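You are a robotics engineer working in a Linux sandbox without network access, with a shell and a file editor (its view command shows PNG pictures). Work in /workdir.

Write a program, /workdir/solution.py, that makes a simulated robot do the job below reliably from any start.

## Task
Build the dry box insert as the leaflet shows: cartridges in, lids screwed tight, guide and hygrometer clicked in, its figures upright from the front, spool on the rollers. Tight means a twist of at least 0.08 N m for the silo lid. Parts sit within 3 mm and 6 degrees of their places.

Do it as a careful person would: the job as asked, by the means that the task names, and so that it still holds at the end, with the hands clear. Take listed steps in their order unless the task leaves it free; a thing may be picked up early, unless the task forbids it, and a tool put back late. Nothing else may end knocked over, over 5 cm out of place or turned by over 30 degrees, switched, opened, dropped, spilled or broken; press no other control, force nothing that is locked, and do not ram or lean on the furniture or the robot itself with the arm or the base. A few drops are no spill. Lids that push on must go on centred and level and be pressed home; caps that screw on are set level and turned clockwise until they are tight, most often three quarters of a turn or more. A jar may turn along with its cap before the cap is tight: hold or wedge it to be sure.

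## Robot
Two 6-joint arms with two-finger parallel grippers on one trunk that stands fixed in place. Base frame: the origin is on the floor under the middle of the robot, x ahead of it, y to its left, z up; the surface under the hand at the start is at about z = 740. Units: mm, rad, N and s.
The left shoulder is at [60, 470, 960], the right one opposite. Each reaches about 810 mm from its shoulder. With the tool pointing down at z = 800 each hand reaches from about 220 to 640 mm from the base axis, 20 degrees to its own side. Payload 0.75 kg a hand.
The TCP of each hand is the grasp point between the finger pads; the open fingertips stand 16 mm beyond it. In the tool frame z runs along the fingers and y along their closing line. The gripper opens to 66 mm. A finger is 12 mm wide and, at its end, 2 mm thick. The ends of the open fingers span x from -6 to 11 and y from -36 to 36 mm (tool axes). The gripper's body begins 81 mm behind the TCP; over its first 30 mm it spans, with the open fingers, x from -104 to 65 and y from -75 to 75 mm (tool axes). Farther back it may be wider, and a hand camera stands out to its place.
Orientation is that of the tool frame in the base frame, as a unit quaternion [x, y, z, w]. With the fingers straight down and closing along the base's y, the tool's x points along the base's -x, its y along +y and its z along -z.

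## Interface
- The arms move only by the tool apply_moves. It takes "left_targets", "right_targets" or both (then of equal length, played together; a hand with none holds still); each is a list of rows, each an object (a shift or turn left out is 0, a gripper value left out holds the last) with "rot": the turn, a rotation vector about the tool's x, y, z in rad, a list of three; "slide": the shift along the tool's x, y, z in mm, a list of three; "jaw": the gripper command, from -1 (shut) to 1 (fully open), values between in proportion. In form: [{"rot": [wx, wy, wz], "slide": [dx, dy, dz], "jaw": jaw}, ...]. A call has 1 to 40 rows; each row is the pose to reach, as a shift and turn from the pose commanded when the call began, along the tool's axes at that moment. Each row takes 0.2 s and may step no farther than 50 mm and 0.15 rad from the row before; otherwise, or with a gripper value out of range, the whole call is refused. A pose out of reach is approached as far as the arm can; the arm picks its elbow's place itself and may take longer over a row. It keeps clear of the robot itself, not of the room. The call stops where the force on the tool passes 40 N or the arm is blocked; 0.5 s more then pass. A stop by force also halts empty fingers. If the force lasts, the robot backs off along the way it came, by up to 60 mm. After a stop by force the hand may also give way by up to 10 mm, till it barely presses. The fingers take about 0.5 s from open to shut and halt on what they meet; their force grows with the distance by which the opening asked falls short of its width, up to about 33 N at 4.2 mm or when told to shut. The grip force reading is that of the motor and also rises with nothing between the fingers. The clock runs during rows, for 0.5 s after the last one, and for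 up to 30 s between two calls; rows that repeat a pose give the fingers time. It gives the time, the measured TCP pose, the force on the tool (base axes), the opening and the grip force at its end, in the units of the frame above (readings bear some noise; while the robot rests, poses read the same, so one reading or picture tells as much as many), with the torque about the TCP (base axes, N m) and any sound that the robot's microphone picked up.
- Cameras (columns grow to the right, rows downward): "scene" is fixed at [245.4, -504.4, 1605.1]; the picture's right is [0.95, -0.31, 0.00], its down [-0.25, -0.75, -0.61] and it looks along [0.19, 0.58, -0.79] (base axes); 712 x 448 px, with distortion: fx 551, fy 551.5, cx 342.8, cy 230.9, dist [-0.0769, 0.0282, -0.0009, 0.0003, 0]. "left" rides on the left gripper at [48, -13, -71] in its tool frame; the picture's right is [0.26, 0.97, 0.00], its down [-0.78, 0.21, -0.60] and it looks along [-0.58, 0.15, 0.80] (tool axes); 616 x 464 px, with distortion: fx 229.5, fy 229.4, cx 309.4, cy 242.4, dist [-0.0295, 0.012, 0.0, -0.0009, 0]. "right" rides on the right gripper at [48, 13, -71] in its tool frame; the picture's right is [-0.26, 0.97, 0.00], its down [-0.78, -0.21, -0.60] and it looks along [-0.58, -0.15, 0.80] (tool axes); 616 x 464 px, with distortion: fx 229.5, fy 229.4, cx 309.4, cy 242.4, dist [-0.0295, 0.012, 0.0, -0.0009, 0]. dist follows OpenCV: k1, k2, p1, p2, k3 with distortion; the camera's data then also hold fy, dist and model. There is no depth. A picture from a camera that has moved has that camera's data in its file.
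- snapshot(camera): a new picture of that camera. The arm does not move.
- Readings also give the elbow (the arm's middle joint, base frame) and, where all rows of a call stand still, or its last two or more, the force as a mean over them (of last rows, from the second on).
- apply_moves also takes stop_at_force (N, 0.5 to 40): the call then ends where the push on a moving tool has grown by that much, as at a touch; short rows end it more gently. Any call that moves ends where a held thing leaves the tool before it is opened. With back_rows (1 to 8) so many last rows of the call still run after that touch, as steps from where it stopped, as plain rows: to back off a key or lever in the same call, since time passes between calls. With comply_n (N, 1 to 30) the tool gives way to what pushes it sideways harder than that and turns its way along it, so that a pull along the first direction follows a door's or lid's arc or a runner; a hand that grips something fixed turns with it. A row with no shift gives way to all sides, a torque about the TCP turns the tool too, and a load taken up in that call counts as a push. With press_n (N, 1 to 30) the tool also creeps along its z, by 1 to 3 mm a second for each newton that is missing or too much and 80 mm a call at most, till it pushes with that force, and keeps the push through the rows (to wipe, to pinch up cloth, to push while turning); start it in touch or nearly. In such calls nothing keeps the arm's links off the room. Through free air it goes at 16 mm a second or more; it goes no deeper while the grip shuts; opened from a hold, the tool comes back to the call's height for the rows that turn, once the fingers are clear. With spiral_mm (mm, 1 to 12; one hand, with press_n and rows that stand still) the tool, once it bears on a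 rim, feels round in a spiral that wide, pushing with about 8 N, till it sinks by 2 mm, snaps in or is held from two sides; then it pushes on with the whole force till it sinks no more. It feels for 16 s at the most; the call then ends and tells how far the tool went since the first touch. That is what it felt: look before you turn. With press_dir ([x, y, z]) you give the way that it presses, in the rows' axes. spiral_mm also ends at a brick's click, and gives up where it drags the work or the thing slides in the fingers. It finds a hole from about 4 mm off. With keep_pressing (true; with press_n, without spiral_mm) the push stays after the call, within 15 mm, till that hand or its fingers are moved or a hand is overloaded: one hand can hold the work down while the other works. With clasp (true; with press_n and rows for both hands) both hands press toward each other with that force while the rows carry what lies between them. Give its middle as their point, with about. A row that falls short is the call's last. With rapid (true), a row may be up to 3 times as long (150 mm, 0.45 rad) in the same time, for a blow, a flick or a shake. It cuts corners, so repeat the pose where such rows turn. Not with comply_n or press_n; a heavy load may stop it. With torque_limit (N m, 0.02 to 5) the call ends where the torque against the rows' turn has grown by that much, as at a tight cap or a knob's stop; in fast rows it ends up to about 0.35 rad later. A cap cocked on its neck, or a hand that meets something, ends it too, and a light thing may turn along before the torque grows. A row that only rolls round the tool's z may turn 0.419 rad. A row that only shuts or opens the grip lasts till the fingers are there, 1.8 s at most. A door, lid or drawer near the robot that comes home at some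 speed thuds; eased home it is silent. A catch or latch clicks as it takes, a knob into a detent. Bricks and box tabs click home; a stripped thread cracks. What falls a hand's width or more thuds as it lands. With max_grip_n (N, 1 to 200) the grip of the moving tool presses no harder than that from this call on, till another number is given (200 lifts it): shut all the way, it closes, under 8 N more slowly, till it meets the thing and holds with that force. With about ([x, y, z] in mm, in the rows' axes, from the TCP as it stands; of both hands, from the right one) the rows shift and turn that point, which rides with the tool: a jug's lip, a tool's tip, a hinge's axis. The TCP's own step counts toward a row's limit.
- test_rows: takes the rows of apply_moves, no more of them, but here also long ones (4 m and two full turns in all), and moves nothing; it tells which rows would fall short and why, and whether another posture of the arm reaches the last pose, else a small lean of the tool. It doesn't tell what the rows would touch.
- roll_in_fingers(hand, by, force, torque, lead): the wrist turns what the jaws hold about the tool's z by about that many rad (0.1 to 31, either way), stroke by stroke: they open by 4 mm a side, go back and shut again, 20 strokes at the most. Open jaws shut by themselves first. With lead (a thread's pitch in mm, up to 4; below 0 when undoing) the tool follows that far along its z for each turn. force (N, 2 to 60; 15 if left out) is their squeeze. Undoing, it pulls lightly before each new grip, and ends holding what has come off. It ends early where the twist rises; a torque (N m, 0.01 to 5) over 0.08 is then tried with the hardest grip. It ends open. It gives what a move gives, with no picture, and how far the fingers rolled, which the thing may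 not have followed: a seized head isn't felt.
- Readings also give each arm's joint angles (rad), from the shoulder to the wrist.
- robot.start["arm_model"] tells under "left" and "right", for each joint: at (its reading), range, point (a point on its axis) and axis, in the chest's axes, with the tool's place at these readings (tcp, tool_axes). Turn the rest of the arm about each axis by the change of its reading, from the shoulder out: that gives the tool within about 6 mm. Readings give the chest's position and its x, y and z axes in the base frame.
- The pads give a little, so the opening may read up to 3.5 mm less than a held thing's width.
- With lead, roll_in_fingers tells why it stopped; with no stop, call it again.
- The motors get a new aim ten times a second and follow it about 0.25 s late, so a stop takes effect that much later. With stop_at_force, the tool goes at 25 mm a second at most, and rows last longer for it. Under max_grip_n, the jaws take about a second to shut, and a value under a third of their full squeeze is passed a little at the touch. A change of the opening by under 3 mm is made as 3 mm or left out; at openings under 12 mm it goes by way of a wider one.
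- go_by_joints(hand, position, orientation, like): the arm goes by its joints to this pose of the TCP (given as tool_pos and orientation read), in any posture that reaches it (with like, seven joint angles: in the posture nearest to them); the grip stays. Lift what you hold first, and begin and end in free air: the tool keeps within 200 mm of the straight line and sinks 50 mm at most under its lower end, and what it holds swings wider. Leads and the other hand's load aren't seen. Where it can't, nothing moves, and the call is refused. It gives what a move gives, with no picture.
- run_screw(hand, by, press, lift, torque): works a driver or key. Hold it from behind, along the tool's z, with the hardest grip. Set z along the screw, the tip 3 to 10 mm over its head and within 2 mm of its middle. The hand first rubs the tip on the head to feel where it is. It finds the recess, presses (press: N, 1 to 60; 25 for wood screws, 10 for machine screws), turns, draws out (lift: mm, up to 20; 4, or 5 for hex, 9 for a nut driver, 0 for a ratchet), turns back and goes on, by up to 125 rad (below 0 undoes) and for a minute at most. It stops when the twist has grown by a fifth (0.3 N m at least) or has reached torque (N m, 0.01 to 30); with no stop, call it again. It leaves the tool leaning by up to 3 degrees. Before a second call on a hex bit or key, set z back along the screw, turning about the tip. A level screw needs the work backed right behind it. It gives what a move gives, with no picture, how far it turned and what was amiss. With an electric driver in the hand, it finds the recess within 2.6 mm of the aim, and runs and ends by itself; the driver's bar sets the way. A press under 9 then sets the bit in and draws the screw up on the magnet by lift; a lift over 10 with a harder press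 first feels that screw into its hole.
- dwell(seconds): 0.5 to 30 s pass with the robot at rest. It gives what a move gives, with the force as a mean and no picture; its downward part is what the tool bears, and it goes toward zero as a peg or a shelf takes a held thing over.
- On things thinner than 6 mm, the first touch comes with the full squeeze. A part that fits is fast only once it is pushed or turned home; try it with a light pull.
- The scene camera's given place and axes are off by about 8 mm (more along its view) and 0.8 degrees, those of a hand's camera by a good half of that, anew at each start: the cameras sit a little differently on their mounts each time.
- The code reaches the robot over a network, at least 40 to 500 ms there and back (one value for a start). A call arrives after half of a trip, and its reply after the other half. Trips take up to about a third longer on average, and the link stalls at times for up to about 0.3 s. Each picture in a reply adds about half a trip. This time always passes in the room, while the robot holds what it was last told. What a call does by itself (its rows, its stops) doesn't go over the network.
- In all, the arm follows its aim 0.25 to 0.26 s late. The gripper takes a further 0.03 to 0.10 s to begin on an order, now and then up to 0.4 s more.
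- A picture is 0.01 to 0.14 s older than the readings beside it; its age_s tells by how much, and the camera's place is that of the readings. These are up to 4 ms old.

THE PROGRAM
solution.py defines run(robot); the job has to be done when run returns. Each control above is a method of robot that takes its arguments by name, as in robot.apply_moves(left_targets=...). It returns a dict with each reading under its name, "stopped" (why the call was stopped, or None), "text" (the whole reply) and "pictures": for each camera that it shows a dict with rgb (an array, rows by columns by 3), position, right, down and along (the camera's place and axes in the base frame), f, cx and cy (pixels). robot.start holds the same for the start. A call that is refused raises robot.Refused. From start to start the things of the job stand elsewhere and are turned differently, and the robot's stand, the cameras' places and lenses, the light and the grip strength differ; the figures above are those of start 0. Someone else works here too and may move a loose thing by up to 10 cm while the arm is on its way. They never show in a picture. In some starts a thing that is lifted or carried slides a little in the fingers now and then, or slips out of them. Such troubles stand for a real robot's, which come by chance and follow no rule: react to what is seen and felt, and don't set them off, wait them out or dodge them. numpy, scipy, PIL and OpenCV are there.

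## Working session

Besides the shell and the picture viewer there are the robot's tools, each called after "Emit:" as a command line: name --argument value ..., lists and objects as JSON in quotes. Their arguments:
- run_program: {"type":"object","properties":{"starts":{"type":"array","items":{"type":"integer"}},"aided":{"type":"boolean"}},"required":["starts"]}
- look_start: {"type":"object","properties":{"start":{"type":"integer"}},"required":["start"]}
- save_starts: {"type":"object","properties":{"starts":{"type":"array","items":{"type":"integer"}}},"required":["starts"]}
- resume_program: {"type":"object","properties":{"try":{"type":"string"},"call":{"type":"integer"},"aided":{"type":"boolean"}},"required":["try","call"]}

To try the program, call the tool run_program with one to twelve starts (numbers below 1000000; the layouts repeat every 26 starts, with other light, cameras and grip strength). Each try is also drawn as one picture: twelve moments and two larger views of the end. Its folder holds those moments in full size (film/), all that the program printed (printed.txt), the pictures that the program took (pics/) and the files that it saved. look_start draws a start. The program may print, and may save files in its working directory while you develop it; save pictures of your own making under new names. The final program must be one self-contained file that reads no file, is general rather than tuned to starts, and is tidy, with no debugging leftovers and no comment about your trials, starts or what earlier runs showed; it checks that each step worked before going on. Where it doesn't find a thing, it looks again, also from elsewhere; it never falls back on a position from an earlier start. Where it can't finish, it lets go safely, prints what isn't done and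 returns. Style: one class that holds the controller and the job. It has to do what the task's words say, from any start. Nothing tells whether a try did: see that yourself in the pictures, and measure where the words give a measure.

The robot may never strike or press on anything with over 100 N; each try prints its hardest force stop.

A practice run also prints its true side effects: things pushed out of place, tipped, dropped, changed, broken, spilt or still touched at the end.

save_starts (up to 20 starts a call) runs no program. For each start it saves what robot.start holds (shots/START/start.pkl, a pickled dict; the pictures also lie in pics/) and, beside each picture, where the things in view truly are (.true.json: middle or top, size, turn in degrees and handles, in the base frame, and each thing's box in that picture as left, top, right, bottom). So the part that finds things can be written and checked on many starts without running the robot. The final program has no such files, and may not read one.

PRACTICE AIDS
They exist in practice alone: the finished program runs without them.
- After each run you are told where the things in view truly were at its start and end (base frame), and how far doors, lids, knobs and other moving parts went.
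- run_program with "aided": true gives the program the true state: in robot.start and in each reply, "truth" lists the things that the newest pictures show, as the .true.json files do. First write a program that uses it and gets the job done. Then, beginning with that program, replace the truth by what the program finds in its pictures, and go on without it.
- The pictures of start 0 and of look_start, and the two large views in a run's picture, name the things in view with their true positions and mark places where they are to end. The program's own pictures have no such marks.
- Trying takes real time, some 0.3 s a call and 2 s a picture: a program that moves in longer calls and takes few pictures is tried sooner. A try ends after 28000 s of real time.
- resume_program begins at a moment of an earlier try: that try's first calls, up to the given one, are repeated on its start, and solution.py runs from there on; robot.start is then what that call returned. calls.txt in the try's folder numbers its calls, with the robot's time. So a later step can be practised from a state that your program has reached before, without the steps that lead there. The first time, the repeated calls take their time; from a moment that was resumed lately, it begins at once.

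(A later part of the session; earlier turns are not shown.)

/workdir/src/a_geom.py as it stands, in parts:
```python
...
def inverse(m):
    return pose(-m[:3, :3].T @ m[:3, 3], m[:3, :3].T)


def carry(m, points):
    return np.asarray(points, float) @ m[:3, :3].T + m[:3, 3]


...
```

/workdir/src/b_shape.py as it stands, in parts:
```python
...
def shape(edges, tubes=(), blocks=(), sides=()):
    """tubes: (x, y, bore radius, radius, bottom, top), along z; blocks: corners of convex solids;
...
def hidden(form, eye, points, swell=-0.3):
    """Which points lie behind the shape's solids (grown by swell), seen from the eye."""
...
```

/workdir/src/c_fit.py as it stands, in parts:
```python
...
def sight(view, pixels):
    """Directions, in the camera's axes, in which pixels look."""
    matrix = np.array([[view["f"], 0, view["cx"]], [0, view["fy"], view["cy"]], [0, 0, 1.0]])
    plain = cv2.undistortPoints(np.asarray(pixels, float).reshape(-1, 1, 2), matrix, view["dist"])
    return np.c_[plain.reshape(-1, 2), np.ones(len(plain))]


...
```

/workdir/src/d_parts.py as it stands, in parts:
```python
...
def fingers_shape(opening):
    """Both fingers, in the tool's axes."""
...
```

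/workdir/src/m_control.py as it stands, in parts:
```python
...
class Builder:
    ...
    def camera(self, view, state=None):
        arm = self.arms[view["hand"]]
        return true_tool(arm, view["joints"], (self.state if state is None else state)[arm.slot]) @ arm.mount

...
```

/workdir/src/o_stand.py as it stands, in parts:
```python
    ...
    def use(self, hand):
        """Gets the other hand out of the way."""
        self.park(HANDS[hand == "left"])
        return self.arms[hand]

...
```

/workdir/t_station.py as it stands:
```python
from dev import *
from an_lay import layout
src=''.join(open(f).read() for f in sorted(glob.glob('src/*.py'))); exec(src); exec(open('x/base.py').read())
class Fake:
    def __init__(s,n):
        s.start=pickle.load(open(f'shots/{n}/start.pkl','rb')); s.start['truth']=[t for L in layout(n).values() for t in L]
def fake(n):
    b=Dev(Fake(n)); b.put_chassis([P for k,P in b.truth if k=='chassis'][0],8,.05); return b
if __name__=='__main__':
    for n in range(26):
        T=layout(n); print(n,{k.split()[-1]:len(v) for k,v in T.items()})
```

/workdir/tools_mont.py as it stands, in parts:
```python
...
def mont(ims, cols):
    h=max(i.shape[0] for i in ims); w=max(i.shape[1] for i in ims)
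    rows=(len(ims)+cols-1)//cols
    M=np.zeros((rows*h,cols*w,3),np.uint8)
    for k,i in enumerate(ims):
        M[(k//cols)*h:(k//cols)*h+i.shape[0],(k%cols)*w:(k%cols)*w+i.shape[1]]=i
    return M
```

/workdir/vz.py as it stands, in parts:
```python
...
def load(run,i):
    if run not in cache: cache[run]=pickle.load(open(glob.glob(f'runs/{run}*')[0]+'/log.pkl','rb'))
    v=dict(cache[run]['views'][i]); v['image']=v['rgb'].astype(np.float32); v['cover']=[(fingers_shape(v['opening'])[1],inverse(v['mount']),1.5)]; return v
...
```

Emit:
run_program --starts '[26,27,29,30,31,32,33,34,35,36,37,38]' --aided true

```text
start 26: the program ran to its end; ended at 67 s after 36 calls; force stops 0; side effects: none; picture: runs/017_start26/film.png
truly, at the start (base frame, mm): insert chassis middle [383.0, -19.0, 762.0], turned 171.0 degrees; spool roller middle [487.0, 314.0, 760.0], turned -3.0 degrees; spool roller middle [487.0, 246.0, 759.0], turned 135.0 degrees; desiccant cartridge middle [605.0, -22.0, 767.0], turned 155.0 degrees; desiccant cartridge middle [374.0, -190.0, 767.0], turned -77.0 degrees; sample spool middle [617.0, 385.0, 815.0], turned -112.0 degrees; silo lid middle [506.0, -173.0, 754.0], turned -112.0 degrees; silo lid middle [622.0, -282.0, 754.0], turned -86.0 degrees; hygrometer middle [653.0, -200.0, 750.0], turned -33.0 degrees; filament guide middle [490.0, 366.0, 785.0], turned -93.0 degrees; roller rest middle [487.0, 308.0, 750.0], turned -93.0 degrees
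truly, at the end (base frame, mm): insert chassis middle [383.0, -19.0, 762.0], turned 171.0 degrees; spool roller middle [487.0, 314.0, 760.0], turned -3.0 degrees; spool roller middle [487.0, 246.0, 759.0], turned 135.0 degrees; desiccant cartridge middle [605.0, -22.0, 767.0], turned 155.0 degrees; desiccant cartridge middle [374.0, -190.0, 767.0], turned -77.0 degrees; sample spool middle [617.0, 385.0, 815.0], turned -112.0 degrees; silo lid middle [506.0, -173.0, 754.0], turned -112.0 degrees; silo lid middle [622.0, -282.0, 754.0], turned -86.0 degrees; hygrometer middle [653.0, -200.0, 750.0], turned -33.0 degrees; filament guide middle [490.0, 366.0, 785.0], turned -93.0 degrees; roller rest middle [487.0, 308.0, 750.0], turned -93.0 degrees; spool chock middle [617.0, 385.0, 752.0], turned -112.0 degrees
  swing left 1.4s [-0.3  0.6  0.1]
  swing right 0.9s [0. 0. 0.]
left mount True
True 0.72/553 1.0
True 0.77/546 3.2
True 0.76/467 1.1
True 0.65/439 1.7
right mount True
True 0.71/524 6.0
True 0.77/499 1.7
True 0.73/580 1.6
True 0.72/551 2.0

start 27: the program ran to its end; ended at 60 s after 36 calls; force stops 0; side effects: none; picture: runs/017_start27/film.png
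truly, at the start (base frame, mm): insert chassis middle [468.0, -37.0, 762.0], turned 22.0 degrees; spool roller middle [516.0, 236.0, 760.0], turned 26.0 degrees; spool roller middle [540.0, 186.0, 760.0], turned 26.0 degrees; desiccant cartridge middle [500.0, -205.0, 767.0], turned -91.0 degrees; desiccant cartridge middle [525.0, -304.0, 767.0], turned -123.0 degrees; sample spool middle [673.0, 336.0, 815.0], turned -94.0 degrees; silo lid middle [561.0, -199.0, 754.0], turned 100.0 degrees; silo lid middle [600.0, -334.0, 754.0], turned 61.0 degrees; hygrometer middle [715.0, -229.0, 750.0], turned -83.0 degrees; filament guide middle [494.0, 283.0, 785.0], turned -64.0 degrees; roller rest middle [519.0, 230.0, 750.0], turned -64.0 degrees
truly, at the end (base frame, mm): insert chassis middle [468.0, -37.0, 762.0], turned 22.0 degrees; spool roller middle [516.0, 236.0, 760.0], turned 26.0 degrees; spool roller middle [540.0, 186.0, 760.0], turned 26.0 degrees; desiccant cartridge middle [500.0, -205.0, 767.0], turned -91.0 degrees; desiccant cartridge middle [525.0, -304.0, 767.0], turned -123.0 degrees; sample spool middle [673.0, 336.0, 815.0], turned -94.0 degrees; silo lid middle [561.0, -199.0, 754.0], turned 100.0 degrees; silo lid middle [600.0, -334.0, 754.0], turned 61.0 degrees; hygrometer middle [715.0, -229.0, 750.0], turned -83.0 degrees; filament guide middle [494.0, 283.0, 785.0], turned -64.0 degrees; roller rest middle [519.0, 230.0, 750.0], turned -64.0 degrees
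  swing left 0.8s [-0.1  0.6  0.2]
  swing right 0.8s [-0.6 -0.1  0.1]
left mount True
True 0.72/563 0.7
True 0.74/580 1.7
True 0.60/342 1.2
True 0.72/507 1.1
right mount True
True 0.72/452 2.2
True 0.68/402 1.5
True 0.76/536 2.1
True 0.68/382 2.2

start 29: the program ran to its end; ended at 64 s after 36 calls; force stops 0; side effects: none; picture: runs/017_start29/film.png
truly, at the start (base frame, mm): insert chassis middle [574.0, 7.0, 762.0], turned 169.0 degrees; spool roller middle [500.0, 255.0, 760.0], turned 37.0 degrees; spool roller middle [533.0, 211.0, 760.0], turned 37.0 degrees; desiccant cartridge middle [558.0, -142.0, 767.0], turned -92.0 degrees; desiccant cartridge middle [359.0, -201.0, 767.0], turned -112.0 degrees; sample spool middle [696.0, 249.0, 815.0], turned -69.0 degrees; silo lid middle [601.0, -218.0, 754.0], turned -27.0 degrees; silo lid middle [631.0, -335.0, 754.0], turned -129.0 degrees; hygrometer middle [686.0, -187.0, 750.0], turned -55.0 degrees; filament guide middle [468.0, 296.0, 785.0], turned -53.0 degrees; roller rest middle [503.0, 250.0, 750.0], turned -53.0 degrees
truly, at the end (base frame, mm): insert chassis middle [574.0, 7.0, 762.0], turned 169.0 degrees; spool roller middle [500.0, 255.0, 760.0], turned 37.0 degrees; spool roller middle [533.0, 211.0, 760.0], turned 37.0 degrees; desiccant cartridge middle [558.0, -142.0, 767.0], turned -92.0 degrees; desiccant cartridge middle [359.0, -201.0, 767.0], turned -112.0 degrees; sample spool middle [696.0, 249.0, 815.0], turned -69.0 degrees; silo lid middle [601.0, -218.0, 754.0], turned -27.0 degrees; silo lid middle [631.0, -335.0, 754.0], turned -129.0 degrees; hygrometer middle [686.0, -187.0, 750.0], turned -55.0 degrees; filament guide middle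 [468.0, 296.0, 785.0], turned -53.0 degrees; roller rest middle [503.0, 250.0, 750.0], turned -53.0 degrees
  swing left 0.9s [ 0.1 -0.1 -0.4]
  swing right 1.0s [-0.4 -0.4  0.1]
left mount True
True 0.75/547 1.3
True 0.72/521 2.7
True 0.71/413 1.4
True 0.67/406 0.3
right mount True
True 0.76/601 2.1
True 0.66/427 1.5
True 0.77/597 2.1
True 0.74/525 1.2

start 30: the program ran to its end; ended at 64 s after 36 calls; force stops 0; side effects: none; picture: runs/017_start30/film.png
truly, at the start (base frame, mm): insert chassis middle [445.0, 104.0, 762.0], turned -159.0 degrees; spool roller middle [376.0, 341.0, 760.0], turned 31.0 degrees; spool roller middle [405.0, 294.0, 760.0], turned 31.0 degrees; desiccant cartridge middle [582.0, -75.0, 767.0], turned 34.0 degrees; desiccant cartridge middle [468.0, -124.0, 767.0], turned -85.0 degrees; sample spool middle [710.0, 365.0, 815.0], turned -109.0 degrees; silo lid middle [564.0, -137.0, 754.0], turned -90.0 degrees; silo lid middle [467.0, -194.0, 754.0], turned -92.0 degrees; hygrometer middle [635.0, -202.0, 750.0], turned -20.0 degrees; filament guide middle [349.0, 386.0, 785.0], turned -59.0 degrees; roller rest middle [379.0, 336.0, 750.0], turned -59.0 degrees
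truly, at the end (base frame, mm): insert chassis middle [445.0, 104.0, 762.0], turned -159.0 degrees; spool roller middle [376.0, 341.0, 760.0], turned 31.0 degrees; spool roller middle [405.0, 294.0, 760.0], turned 31.0 degrees; desiccant cartridge middle [582.0, -75.0, 767.0], turned 34.0 degrees; desiccant cartridge middle [468.0, -124.0, 767.0], turned -85.0 degrees; sample spool middle [710.0, 365.0, 815.0], turned -109.0 degrees; silo lid middle [564.0, -137.0, 754.0], turned -90.0 degrees; silo lid middle [467.0, -194.0, 754.0], turned -92.0 degrees; hygrometer middle [635.0, -202.0, 750.0], turned -20.0 degrees; filament guide middle [349.0, 386.0, 785.0], turned -59.0 degrees; roller rest middle [379.0, 336.0, 750.0], turned -59.0 degrees
  swing left 0.8s [-0.3 -0.   0. ]
  swing right 0.9s [ 0.1  0.1 -0. ]
left mount True
True 0.72/554 5.2
True 0.69/465 2.2
True 0.73/443 1.3
True 0.68/447 1.0
right mount True
True 0.71/552 4.1
True 0.77/446 1.2
True 0.73/525 1.1
True 0.69/441 1.1

start 31: the program ran to its end; ended at 63 s after 36 calls; force stops 0; side effects: none; picture: runs/017_start31/film.png
truly, at the start (base frame, mm): insert chassis middle [466.0, -110.0, 762.0], turned 170.0 degrees; spool roller middle [439.0, 241.0, 760.0], turned -33.0 degrees; spool roller middle [409.0, 195.0, 760.0], turned -33.0 degrees; desiccant cartridge middle [490.0, -238.0, 767.0], turned -98.0 degrees; desiccant cartridge middle [490.0, -319.0, 767.0], turned -75.0 degrees; sample spool middle [610.0, 145.0, 815.0], turned -113.0 degrees; silo lid middle [581.0, -255.0, 754.0], turned -113.0 degrees; silo lid middle [667.0, -356.0, 754.0], turned -68.0 degrees; hygrometer middle [673.0, -259.0, 750.0], turned 163.0 degrees; filament guide middle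 [468.0, 285.0, 785.0], turned -123.0 degrees; roller rest middle [436.0, 236.0, 750.0], turned -123.0 degrees; spool chock middle [610.0, 145.0, 752.0], turned -113.0 degrees
truly, at the end (base frame, mm): insert chassis middle [466.0, -110.0, 762.0], turned 170.0 degrees; spool roller middle [439.0, 241.0, 760.0], turned -33.0 degrees; spool roller middle [409.0, 195.0, 760.0], turned -33.0 degrees; desiccant cartridge middle [490.0, -238.0, 767.0], turned -98.0 degrees; desiccant cartridge middle [490.0, -319.0, 767.0], turned -75.0 degrees; sample spool middle [610.0, 145.0, 815.0], turned -113.0 degrees; silo lid middle [581.0, -255.0, 754.0], turned -113.0 degrees; silo lid middle [667.0, -356.0, 754.0], turned -68.0 degrees; hygrometer middle [673.0, -259.0, 750.0], turned 163.0 degrees; filament guide middle [468.0, 285.0, 785.0], turned -123.0 degrees; roller rest middle [436.0, 236.0, 750.0], turned -123.0 degrees
  swing left 0.8s [ 0.   0.1 -0.1]
  swing right 0.9s [-0.1 -0.1  0. ]
left mount True
True 0.66/500 3.8
True 0.71/526 1.7
True 0.61/354 0.7
True 0.63/412 0.7
right mount True
True 0.68/505 1.3
True 0.77/466 0.4
True 0.74/587 1.8
True 0.68/466 0.4

start 32: the program ran to its end; ended at 70 s after 36 calls; force stops 0; side effects: none; picture: runs/017_start32/film.png
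truly, at the start (base frame, mm): insert chassis middle [488.0, 7.0, 762.0], turned -129.0 degrees; spool roller middle [556.0, 323.0, 760.0], turned 24.0 degrees; spool roller middle [579.0, 273.0, 760.0], turned 24.0 degrees; desiccant cartridge middle [450.0, -218.0, 767.0], turned -89.0 degrees; desiccant cartridge middle [506.0, -297.0, 767.0], turned -88.0 degrees; sample spool middle [716.0, 240.0, 815.0], turned -83.0 degrees; silo lid middle [533.0, -194.0, 754.0], turned -62.0 degrees; silo lid middle [583.0, -292.0, 754.0], turned -80.0 degrees; hygrometer middle [688.0, -233.0, 750.0], turned -79.0 degrees; filament guide middle [535.0, 370.0, 785.0], turned -66.0 degrees
truly, at the end (base frame, mm): insert chassis middle [488.0, 7.0, 762.0], turned -129.0 degrees; spool roller middle [556.0, 323.0, 760.0], turned 24.0 degrees; spool roller middle [579.0, 273.0, 760.0], turned 24.0 degrees; desiccant cartridge middle [450.0, -218.0, 767.0], turned -89.0 degrees; desiccant cartridge middle [506.0, -297.0, 767.0], turned -88.0 degrees; sample spool middle [716.0, 240.0, 815.0], turned -83.0 degrees; silo lid middle [533.0, -194.0, 754.0], turned -62.0 degrees; silo lid middle [583.0, -292.0, 754.0], turned -80.0 degrees; hygrometer middle [688.0, -233.0, 750.0], turned -79.0 degrees; filament guide middle [535.0, 370.0, 785.0], turned -66.0 degrees; roller rest middle [558.0, 317.0, 750.0], turned -66.0 degrees
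  swing left 1.0s [-0.1  0.1  0. ]
  swing right 1.2s [-0.8 -0.6 -0.1]
left mount True
True 0.79/606 0.5
True 0.77/555 1.2
True 0.71/536 1.8
True 0.74/519 1.0
right mount True
True 0.76/525 3.6
True 0.71/447 2.9
True 0.68/479 2.1
True 0.71/408 1.3

start 33: the program ran to its end; ended at 68 s after 36 calls; force stops 0; side effects: none; picture: runs/017_start33/film.png
truly, at the start (base frame, mm): insert chassis middle [366.0, 13.0, 762.0], turned -29.0 degrees; spool roller middle [428.0, 308.0, 760.0], turned -2.0 degrees; spool roller middle [426.0, 253.0, 760.0], turned -2.0 degrees; desiccant cartridge middle [417.0, -193.0, 767.0], turned -106.0 degrees; desiccant cartridge middle [489.0, -229.0, 767.0], turned -76.0 degrees; sample spool middle [641.0, 314.0, 815.0], turned -98.0 degrees; silo lid middle [563.0, -184.0, 754.0], turned -64.0 degrees; silo lid middle [662.0, -282.0, 754.0], turned 139.0 degrees; hygrometer middle [623.0, -102.0, 750.0], turned 34.0 degrees; filament guide middle [429.0, 360.0, 785.0], turned -92.0 degrees; roller rest middle [427.0, 302.0, 750.0], turned -92.0 degrees
truly, at the end (base frame, mm): insert chassis middle [366.0, 13.0, 762.0], turned -29.0 degrees; spool roller middle [428.0, 308.0, 760.0], turned -2.0 degrees; spool roller middle [426.0, 253.0, 760.0], turned -2.0 degrees; desiccant cartridge middle [417.0, -193.0, 767.0], turned -106.0 degrees; desiccant cartridge middle [489.0, -229.0, 767.0], turned -76.0 degrees; sample spool middle [641.0, 314.0, 815.0], turned -98.0 degrees; silo lid middle [563.0, -184.0, 754.0], turned -64.0 degrees; silo lid middle [662.0, -282.0, 754.0], turned 139.0 degrees; hygrometer middle [623.0, -102.0, 750.0], turned 34.0 degrees; filament guide middle [429.0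, 360.0, 785.0], turned -92.0 degrees; roller rest middle [427.0, 302.0, 750.0], turned -92.0 degrees
  swing left 0.9s [ 0.2  0.2 -0. ]
  swing right 0.9s [0. 0. 0.]
left mount True
True 0.66/429 2.1
True 0.70/520 1.3
True 0.78/392 1.2
True 0.67/363 0.4
right mount True
True 0.73/561 0.6
True 0.70/420 0.7
True 0.77/523 1.0
True 0.76/522 0.4

start 34: the program ran to its end; ended at 69 s after 36 calls; force stops 0; side effects: none; picture: runs/017_start34/film.png
truly, at the start (base frame, mm): insert chassis middle [535.0, -41.0, 762.0], turned 16.0 degrees; spool roller middle [376.0, 238.0, 760.0], turned -21.0 degrees; spool roller middle [357.0, 186.0, 760.0], turned -21.0 degrees; desiccant cartridge middle [462.0, -261.0, 767.0], turned -121.0 degrees; desiccant cartridge middle [402.0, -230.0, 767.0], turned -109.0 degrees; sample spool middle [605.0, 293.0, 815.0], turned -94.0 degrees; silo lid middle [581.0, -199.0, 754.0], turned -102.0 degrees; silo lid middle [593.0, -291.0, 754.0], turned -93.0 degrees; hygrometer middle [666.0, -243.0, 750.0], turned -63.0 degrees; filament guide middle [395.0, 287.0, 785.0], turned -111.0 degrees; roller rest middle [374.0, 232.0, 750.0], turned -111.0 degrees; spool chock middle [605.0, 293.0, 752.0], turned -94.0 degrees
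truly, at the end (base frame, mm): insert chassis middle [535.0, -41.0, 762.0], turned 16.0 degrees; spool roller middle [376.0, 238.0, 760.0], turned -21.0 degrees; spool roller middle [357.0, 186.0, 760.0], turned -21.0 degrees; desiccant cartridge middle [462.0, -261.0, 767.0], turned -121.0 degrees; desiccant cartridge middle [402.0, -230.0, 767.0], turned -109.0 degrees; sample spool middle [605.0, 293.0, 815.0], turned -94.0 degrees; silo lid middle [581.0, -199.0, 754.0], turned -102.0 degrees; silo lid middle [593.0, -291.0, 754.0], turned -93.0 degrees; hygrometer middle [666.0, -243.0, 750.0], turned -63.0 degrees; filament guide middle [395.0, 287.0, 785.0], turned -111.0 degrees; roller rest middle [374.0, 232.0, 750.0], turned -111.0 degrees
  swing left 0.9s [-0.5  0.6  0.3]
  swing right 1.0s [-0.3 -0.2  0. ]
left mount True
True 0.77/597 1.3
True 0.75/576 4.0
True 0.65/381 2.1
True 0.76/497 0.4
right mount True
True 0.73/474 0.9
True 0.76/430 1.4
True 0.73/449 0.9
True 0.69/399 0.6

start 35: the program ran to its end; ended at 71 s after 36 calls; force stops 0; side effects: none; picture: runs/017_start35/film.png
truly, at the start (base frame, mm): insert chassis middle [370.0, 14.0, 762.0], turned -99.0 degrees; spool roller middle [470.0, 306.0, 760.0], turned 23.0 degrees; spool roller middle [492.0, 256.0, 760.0], turned 23.0 degrees; desiccant cartridge middle [522.0, -136.0, 767.0], turned -76.0 degrees; desiccant cartridge middle [477.0, -259.0, 767.0], turned -92.0 degrees; sample spool middle [617.0, 222.0, 815.0], turned -92.0 degrees; silo lid middle [601.0, -210.0, 754.0], turned 10.0 degrees; silo lid middle [680.0, -198.0, 754.0], turned 177.0 degrees; hygrometer middle [672.0, -120.0, 750.0], turned -72.0 degrees; filament guide middle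 [450.0, 354.0, 785.0], turned -67.0 degrees; roller rest middle [473.0, 301.0, 750.0], turned -67.0 degrees; spool chock middle [617.0, 222.0, 752.0], turned -92.0 degrees
truly, at the end (base frame, mm): insert chassis middle [370.0, 14.0, 762.0], turned -99.0 degrees; spool roller middle [470.0, 306.0, 760.0], turned 23.0 degrees; spool roller middle [492.0, 256.0, 760.0], turned 23.0 degrees; desiccant cartridge middle [522.0, -136.0, 767.0], turned -76.0 degrees; desiccant cartridge middle [477.0, -259.0, 767.0], turned -92.0 degrees; sample spool middle [617.0, 222.0, 815.0], turned -92.0 degrees; silo lid middle [601.0, -210.0, 754.0], turned 10.0 degrees; silo lid middle [680.0, -198.0, 754.0], turned 177.0 degrees; hygrometer middle [672.0, -120.0, 750.0], turned -72.0 degrees; filament guide middle [450.0, 354.0, 785.0], turned -67.0 degrees; roller rest middle [473.0, 301.0, 750.0], turned -67.0 degrees
  swing left 0.9s [0.  0.4 0.2]
  swing right 1.0s [-0.4 -0.4 -0.1]
left mount True
True 0.77/530 0.4
True 0.76/416 1.1
True 0.78/579 0.9
True 0.75/460 1.8
right mount True
True 0.69/403 3.0
True 0.68/481 7.2
True 0.65/408 0.5
True 0.68/364 0.9

start 36: the program ran to its end; ended at 74 s after 36 calls; force stops 0; side effects: none; picture: runs/017_start36/film.png
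truly, at the start (base frame, mm): insert chassis middle [528.0, -32.0, 762.0], turned -8.0 degrees; spool roller middle [411.0, 173.0, 760.0], turned 17.0 degrees; spool roller middle [440.0, 123.0, 760.0], turned 19.0 degrees; desiccant cartridge middle [489.0, -287.0, 767.0], turned -117.0 degrees; desiccant cartridge middle [415.0, -302.0, 767.0], turned -111.0 degrees; sample spool middle [624.0, 230.0, 815.0], turned -123.0 degrees; silo lid middle [638.0, -314.0, 754.0], turned -102.0 degrees; silo lid middle [691.0, -391.0, 754.0], turned -62.0 degrees; hygrometer middle [599.0, -235.0, 750.0], turned -61.0 degrees; filament guide middle [396.0, 223.0, 785.0], turned -73.0 degrees; roller rest middle [412.0, 168.0, 750.0], turned -73.0 degrees; spool chock middle [624.0, 230.0, 752.0], turned -123.0 degrees
truly, at the end (base frame, mm): insert chassis middle [528.0, -32.0, 762.0], turned -8.0 degrees; spool roller middle [411.0, 173.0, 760.0], turned 17.0 degrees; spool roller middle [440.0, 123.0, 760.0], turned 19.0 degrees; desiccant cartridge middle [489.0, -287.0, 767.0], turned -117.0 degrees; desiccant cartridge middle [415.0, -302.0, 767.0], turned -111.0 degrees; sample spool middle [624.0, 230.0, 815.0], turned -123.0 degrees; silo lid middle [638.0, -314.0, 754.0], turned -102.0 degrees; silo lid middle [691.0, -391.0, 754.0], turned -62.0 degrees; hygrometer middle [599.0, -235.0, 750.0], turned -61.0 degrees; filament guide middle [396.0, 223.0, 785.0], turned -73.0 degrees; roller rest middle [412.0, 168.0, 750.0], turned -73.0 degrees
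  swing left 1.0s [ 0.1 -0.2 -0.1]
  swing right 1.2s [-0.  -0.   0.1]
left mount True
False 0.27/191 2.2
False 0.20/142 0.4
False 0.32/183 11.5
False 0.24/145 2.4
right mount True
True 0.70/509 0.6
True 0.71/401 1.5
True 0.77/566 4.1
True 0.71/446 1.0

start 37: the program ran to its end; ended at 64 s after 36 calls; force stops 0; side effects: none; picture: runs/017_start37/film.png
truly, at the start (base frame, mm): insert chassis middle [536.0, 27.0, 762.0], turned -167.0 degrees; spool roller middle [420.0, 265.0, 760.0], turned 13.0 degrees; spool roller middle [432.0, 211.0, 760.0], turned 13.0 degrees; desiccant cartridge middle [477.0, -111.0, 767.0], turned -58.0 degrees; desiccant cartridge middle [372.0, -140.0, 767.0], turned -81.0 degrees; sample spool middle [616.0, 279.0, 815.0], turned -101.0 degrees; silo lid middle [472.0, -202.0, 754.0], turned -95.0 degrees; silo lid middle [528.0, -298.0, 754.0], turned -59.0 degrees; hygrometer middle [698.0, -214.0, 750.0], turned 47.0 degrees; filament guide middle [409.0, 316.0, 785.0], turned -77.0 degrees; roller rest middle [421.0, 259.0, 750.0], turned -77.0 degrees; spool chock middle [616.0, 279.0, 752.0], turned -101.0 degrees
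truly, at the end (base frame, mm): insert chassis middle [536.0, 27.0, 762.0], turned -167.0 degrees; spool roller middle [420.0, 265.0, 760.0], turned 13.0 degrees; spool roller middle [432.0, 211.0, 760.0], turned 13.0 degrees; desiccant cartridge middle [477.0, -111.0, 767.0], turned -58.0 degrees; desiccant cartridge middle [372.0, -140.0, 767.0], turned -81.0 degrees; sample spool middle [616.0, 279.0, 815.0], turned -101.0 degrees; silo lid middle [472.0, -202.0, 754.0], turned -95.0 degrees; silo lid middle [528.0, -298.0, 754.0], turned -59.0 degrees; hygrometer middle [698.0, -214.0, 750.0], turned 47.0 degrees; filament guide middle [409.0, 316.0, 785.0], turned -77.0 degrees; roller rest middle [421.0, 259.0, 750.0], turned -77.0 degrees
  swing left 0.9s [ 0.3 -0.1  0. ]
  swing right 0.9s [-0.3 -0.3 -0. ]
left mount True
True 0.73/572 1.4
True 0.74/541 1.1
True 0.68/421 1.2
True 0.70/478 0.4
right mount True
True 0.68/536 3.0
True 0.74/430 1.7
True 0.67/481 0.4
True 0.66/420 0.9

start 38: the program ran to its end; ended at 62 s after 36 calls; force stops 0; side effects: none; picture: runs/017_start38/film.png
truly, at the start (base frame, mm): insert chassis middle [536.0, -56.0, 762.0], turned 176.0 degrees; spool roller middle [400.0, 168.0, 760.0], turned 24.0 degrees; spool roller middle [422.0, 117.0, 760.0], turned 24.0 degrees; desiccant cartridge middle [565.0, -177.0, 767.0], turned -63.0 degrees; desiccant cartridge middle [443.0, -298.0, 767.0], turned 63.0 degrees; sample spool middle [612.0, 237.0, 815.0], turned -53.0 degrees; silo lid middle [539.0, -264.0, 754.0], turned 78.0 degrees; silo lid middle [625.0, -383.0, 754.0], turned -116.0 degrees; hygrometer middle [635.0, -196.0, 750.0], turned -91.0 degrees; filament guide middle [378.0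, 215.0, 785.0], turned -66.0 degrees; roller rest middle [402.0, 162.0, 750.0], turned -66.0 degrees; spool chock middle [612.0, 237.0, 752.0], turned -53.0 degrees
truly, at the end (base frame, mm): insert chassis middle [536.0, -56.0, 762.0], turned 176.0 degrees; spool roller middle [400.0, 168.0, 760.0], turned 24.0 degrees; spool roller middle [422.0, 117.0, 760.0], turned 24.0 degrees; desiccant cartridge middle [565.0, -177.0, 767.0], turned -63.0 degrees; desiccant cartridge middle [443.0, -298.0, 767.0], turned 63.0 degrees; sample spool middle [612.0, 237.0, 815.0], turned -53.0 degrees; silo lid middle [539.0, -264.0, 754.0], turned 78.0 degrees; silo lid middle [625.0, -383.0, 754.0], turned -116.0 degrees; hygrometer middle [635.0, -196.0, 750.0], turned -91.0 degrees; filament guide middle [378.0, 215.0, 785.0], turned -66.0 degrees; roller rest middle [402.0, 162.0, 750.0], turned -66.0 degrees
  swing left 0.8s [-0.3  0.5  0.1]
  swing right 0.8s [-0.5 -0.2 -0. ]
left mount True
True 0.66/494 1.2
True 0.65/471 1.4
True 0.66/392 1.5
True 0.62/401 0.5
right mount True
True 0.73/584 9.5
True 0.78/478 1.5
True 0.79/603 2.7
True 0.75/514 1.7
```

```bash
cd /workdir && cat > t_data.py <<'E'
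from t_station import *
def load_run(path):
    """Builder with the final state of a logged run, its views, and the true things"""
    n=int(path.split('start')[-1]); b=fake(n%26); D=pickle.load(open(path+'/log.pkl','rb')); b.arms=D['arms']; b.state=D['state']
    V=[]
    for v in D['views']:
        v=dict(v); v['image']=v['rgb'].astype(np.float32); v['cover']=[(fingers_shape(v['opening'])[1],inverse(v['mount']),1.5)]; V.append(v)
    return b,V
E
cat > an_col.py <<'E'
from t_data import *
S={}
for path in sorted(glob.glob('runs/017_*')):
    if path.endswith('36'): continue
    b,V=load_run(path)
    for i in (1,2,6,7,9,14,15):
        v=V[i]; cam=b.camera(v); H,W=v['image'].shape[:2]; px=np.mgrid[0:H:2,0:W:2].reshape(2,-1).T[:,::-1]; d=sight(v,px)
        free=~hidden(v['cover'][0][0],inverse(v['cover'][0][1])[:3,3],carry(inverse(v['cover'][0][1]),d*900),3.)
        w=d@cam[:3,:3].T; P=cam[:3,3]+w*((740-cam[2,3])/np.minimum(w[:,2],-1e-3))[:,None]; ok=free&(P[:,0]>230)&(P[:,0]<750)&(abs(P[:,1])<520)
        L=np.log(v['image'][px[:,1],px[:,0]]+8); t=np.median(L[ok],0); Dd=L-t; F=np.c_[Dd.mean(1),Dd[:,0]-Dd[:,1],Dd[:,2]-Dd[:,1]]
        S.setdefault('tab0',[]).append(np.r_[t.mean(),t[0]-t[1],t[2]-t[1]][None]); used=np.zeros(len(px),bool)
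        for k,Q in b.truth:
            iq=inverse(Q); e=carry(iq,cam[:3,3]); Pq=carry(iq,P); m=hidden(b.forms[k],e,Pq,-3.5 if k!='chassis' else -1)&free; used|=hidden(b.forms[k],e,Pq,10.)
            S.setdefault(k,[]).append(F[m][::1 if k not in('chassis','spool') else 8])
        S.setdefault('table',[]).append(F[ok&~used][::100]); S.setdefault('finger',[]).append(F[~free][::200])
import matplotlib; matplotlib.use('Agg'); import matplotlib.pyplot as plt
f,ax=plt.subplots(2,8,figsize=(20,6))
for j,k in enumerate(['table','chassis','roller','cartridge','lid','hygrometer','guide','spool']):
    X=np.vstack(S[k]); X=X[np.random.permutation(len(X))[:4000]]
    ax[0,j].scatter(X[:,1],X[:,2],s=1,c=X[:,0],vmin=-2,vmax=.3); ax[0,j].set(xlim=(-1,1),ylim=(-1,1.5),title=k+' rg/bg'); ax[0,j].grid()
    ax[1,j].scatter(X[:,0],X[:,2],s=1); ax[1,j].set(xlim=(-2.8,.6),ylim=(-1,1.5),title='lum/bg'); ax[1,j].grid()
plt.tight_layout(); plt.savefig('v/a.png',dpi=80); T=np.vstack(S['tab0']); print(T.min(0),T.max(0))
E
python3 an_col.py
```

```text
Traceback (most recent call last):
  File "/workdir/an_col.py", line 16, in <module>
    import matplotlib; matplotlib.use('Agg'); import matplotlib.pyplot as plt
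    ^^^^^^^^^^^^^^^^^
ModuleNotFoundError: No module named 'matplotlib'
```

View /workdir/v/a.png

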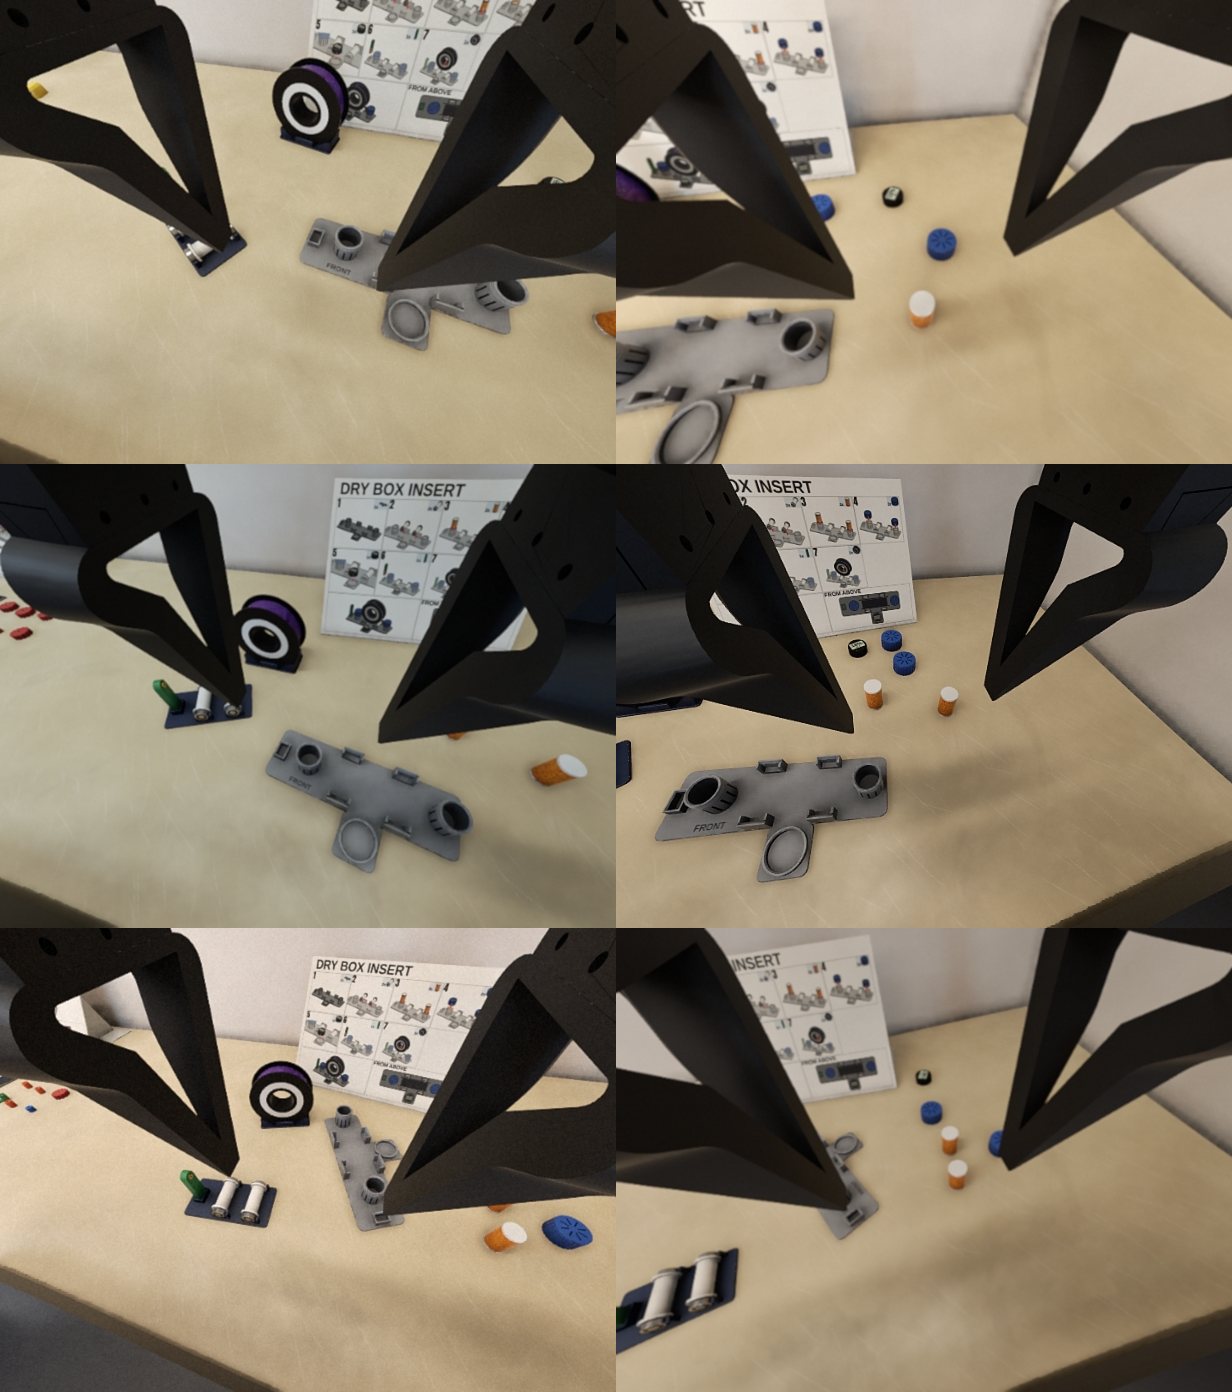

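```bash
cd /workdir && python3 - <<'E'
s=open('an_col.py').read(); s=s[:s.index('import matplotlib')]
s+='''
pickle.dump(S,open('v/col.pkl','wb')); ims=[]
for row in(0,1):
  for k in ['table','chassis','roller','cartridge','lid','hygrometer','guide','spool']:
    X=np.vstack(S[k]); X=X[np.random.permutation(len(X))[:5000]]; im=np.full((250,200,3),255,np.uint8)
    u=(X[:,1]+1)*100 if row==0 else (X[:,0]+2.5)*200/3; w=(1.5-X[:,2])*100
    for g in range(0,250,50): im[g]=200
    for g in (range(0,200,50) if row==0 else (np.arange(-2.5,.5,.5)+2.5)*200/3): im[:,int(g)]=200
    im[150]=0; im[:,100 if row==0 else 166]=0; im[np.clip(w.astype(int),0,249),np.clip(u.astype(int),0,199)]=(200,0,0); cv2.putText(im,k,(5,14),0,.45,(0,0,255),1); ims.append(im)
cv2.imwrite('v/a.png',mont(ims,8)); T=np.vstack(S['tab0']); print(T.min(0),T.max(0))
'''
open('an_col.py','w').write(s)
E
python3 an_col.py
```

```text
[ 4.9  0.  -0.3] [ 5.3  0.2 -0.1]
```

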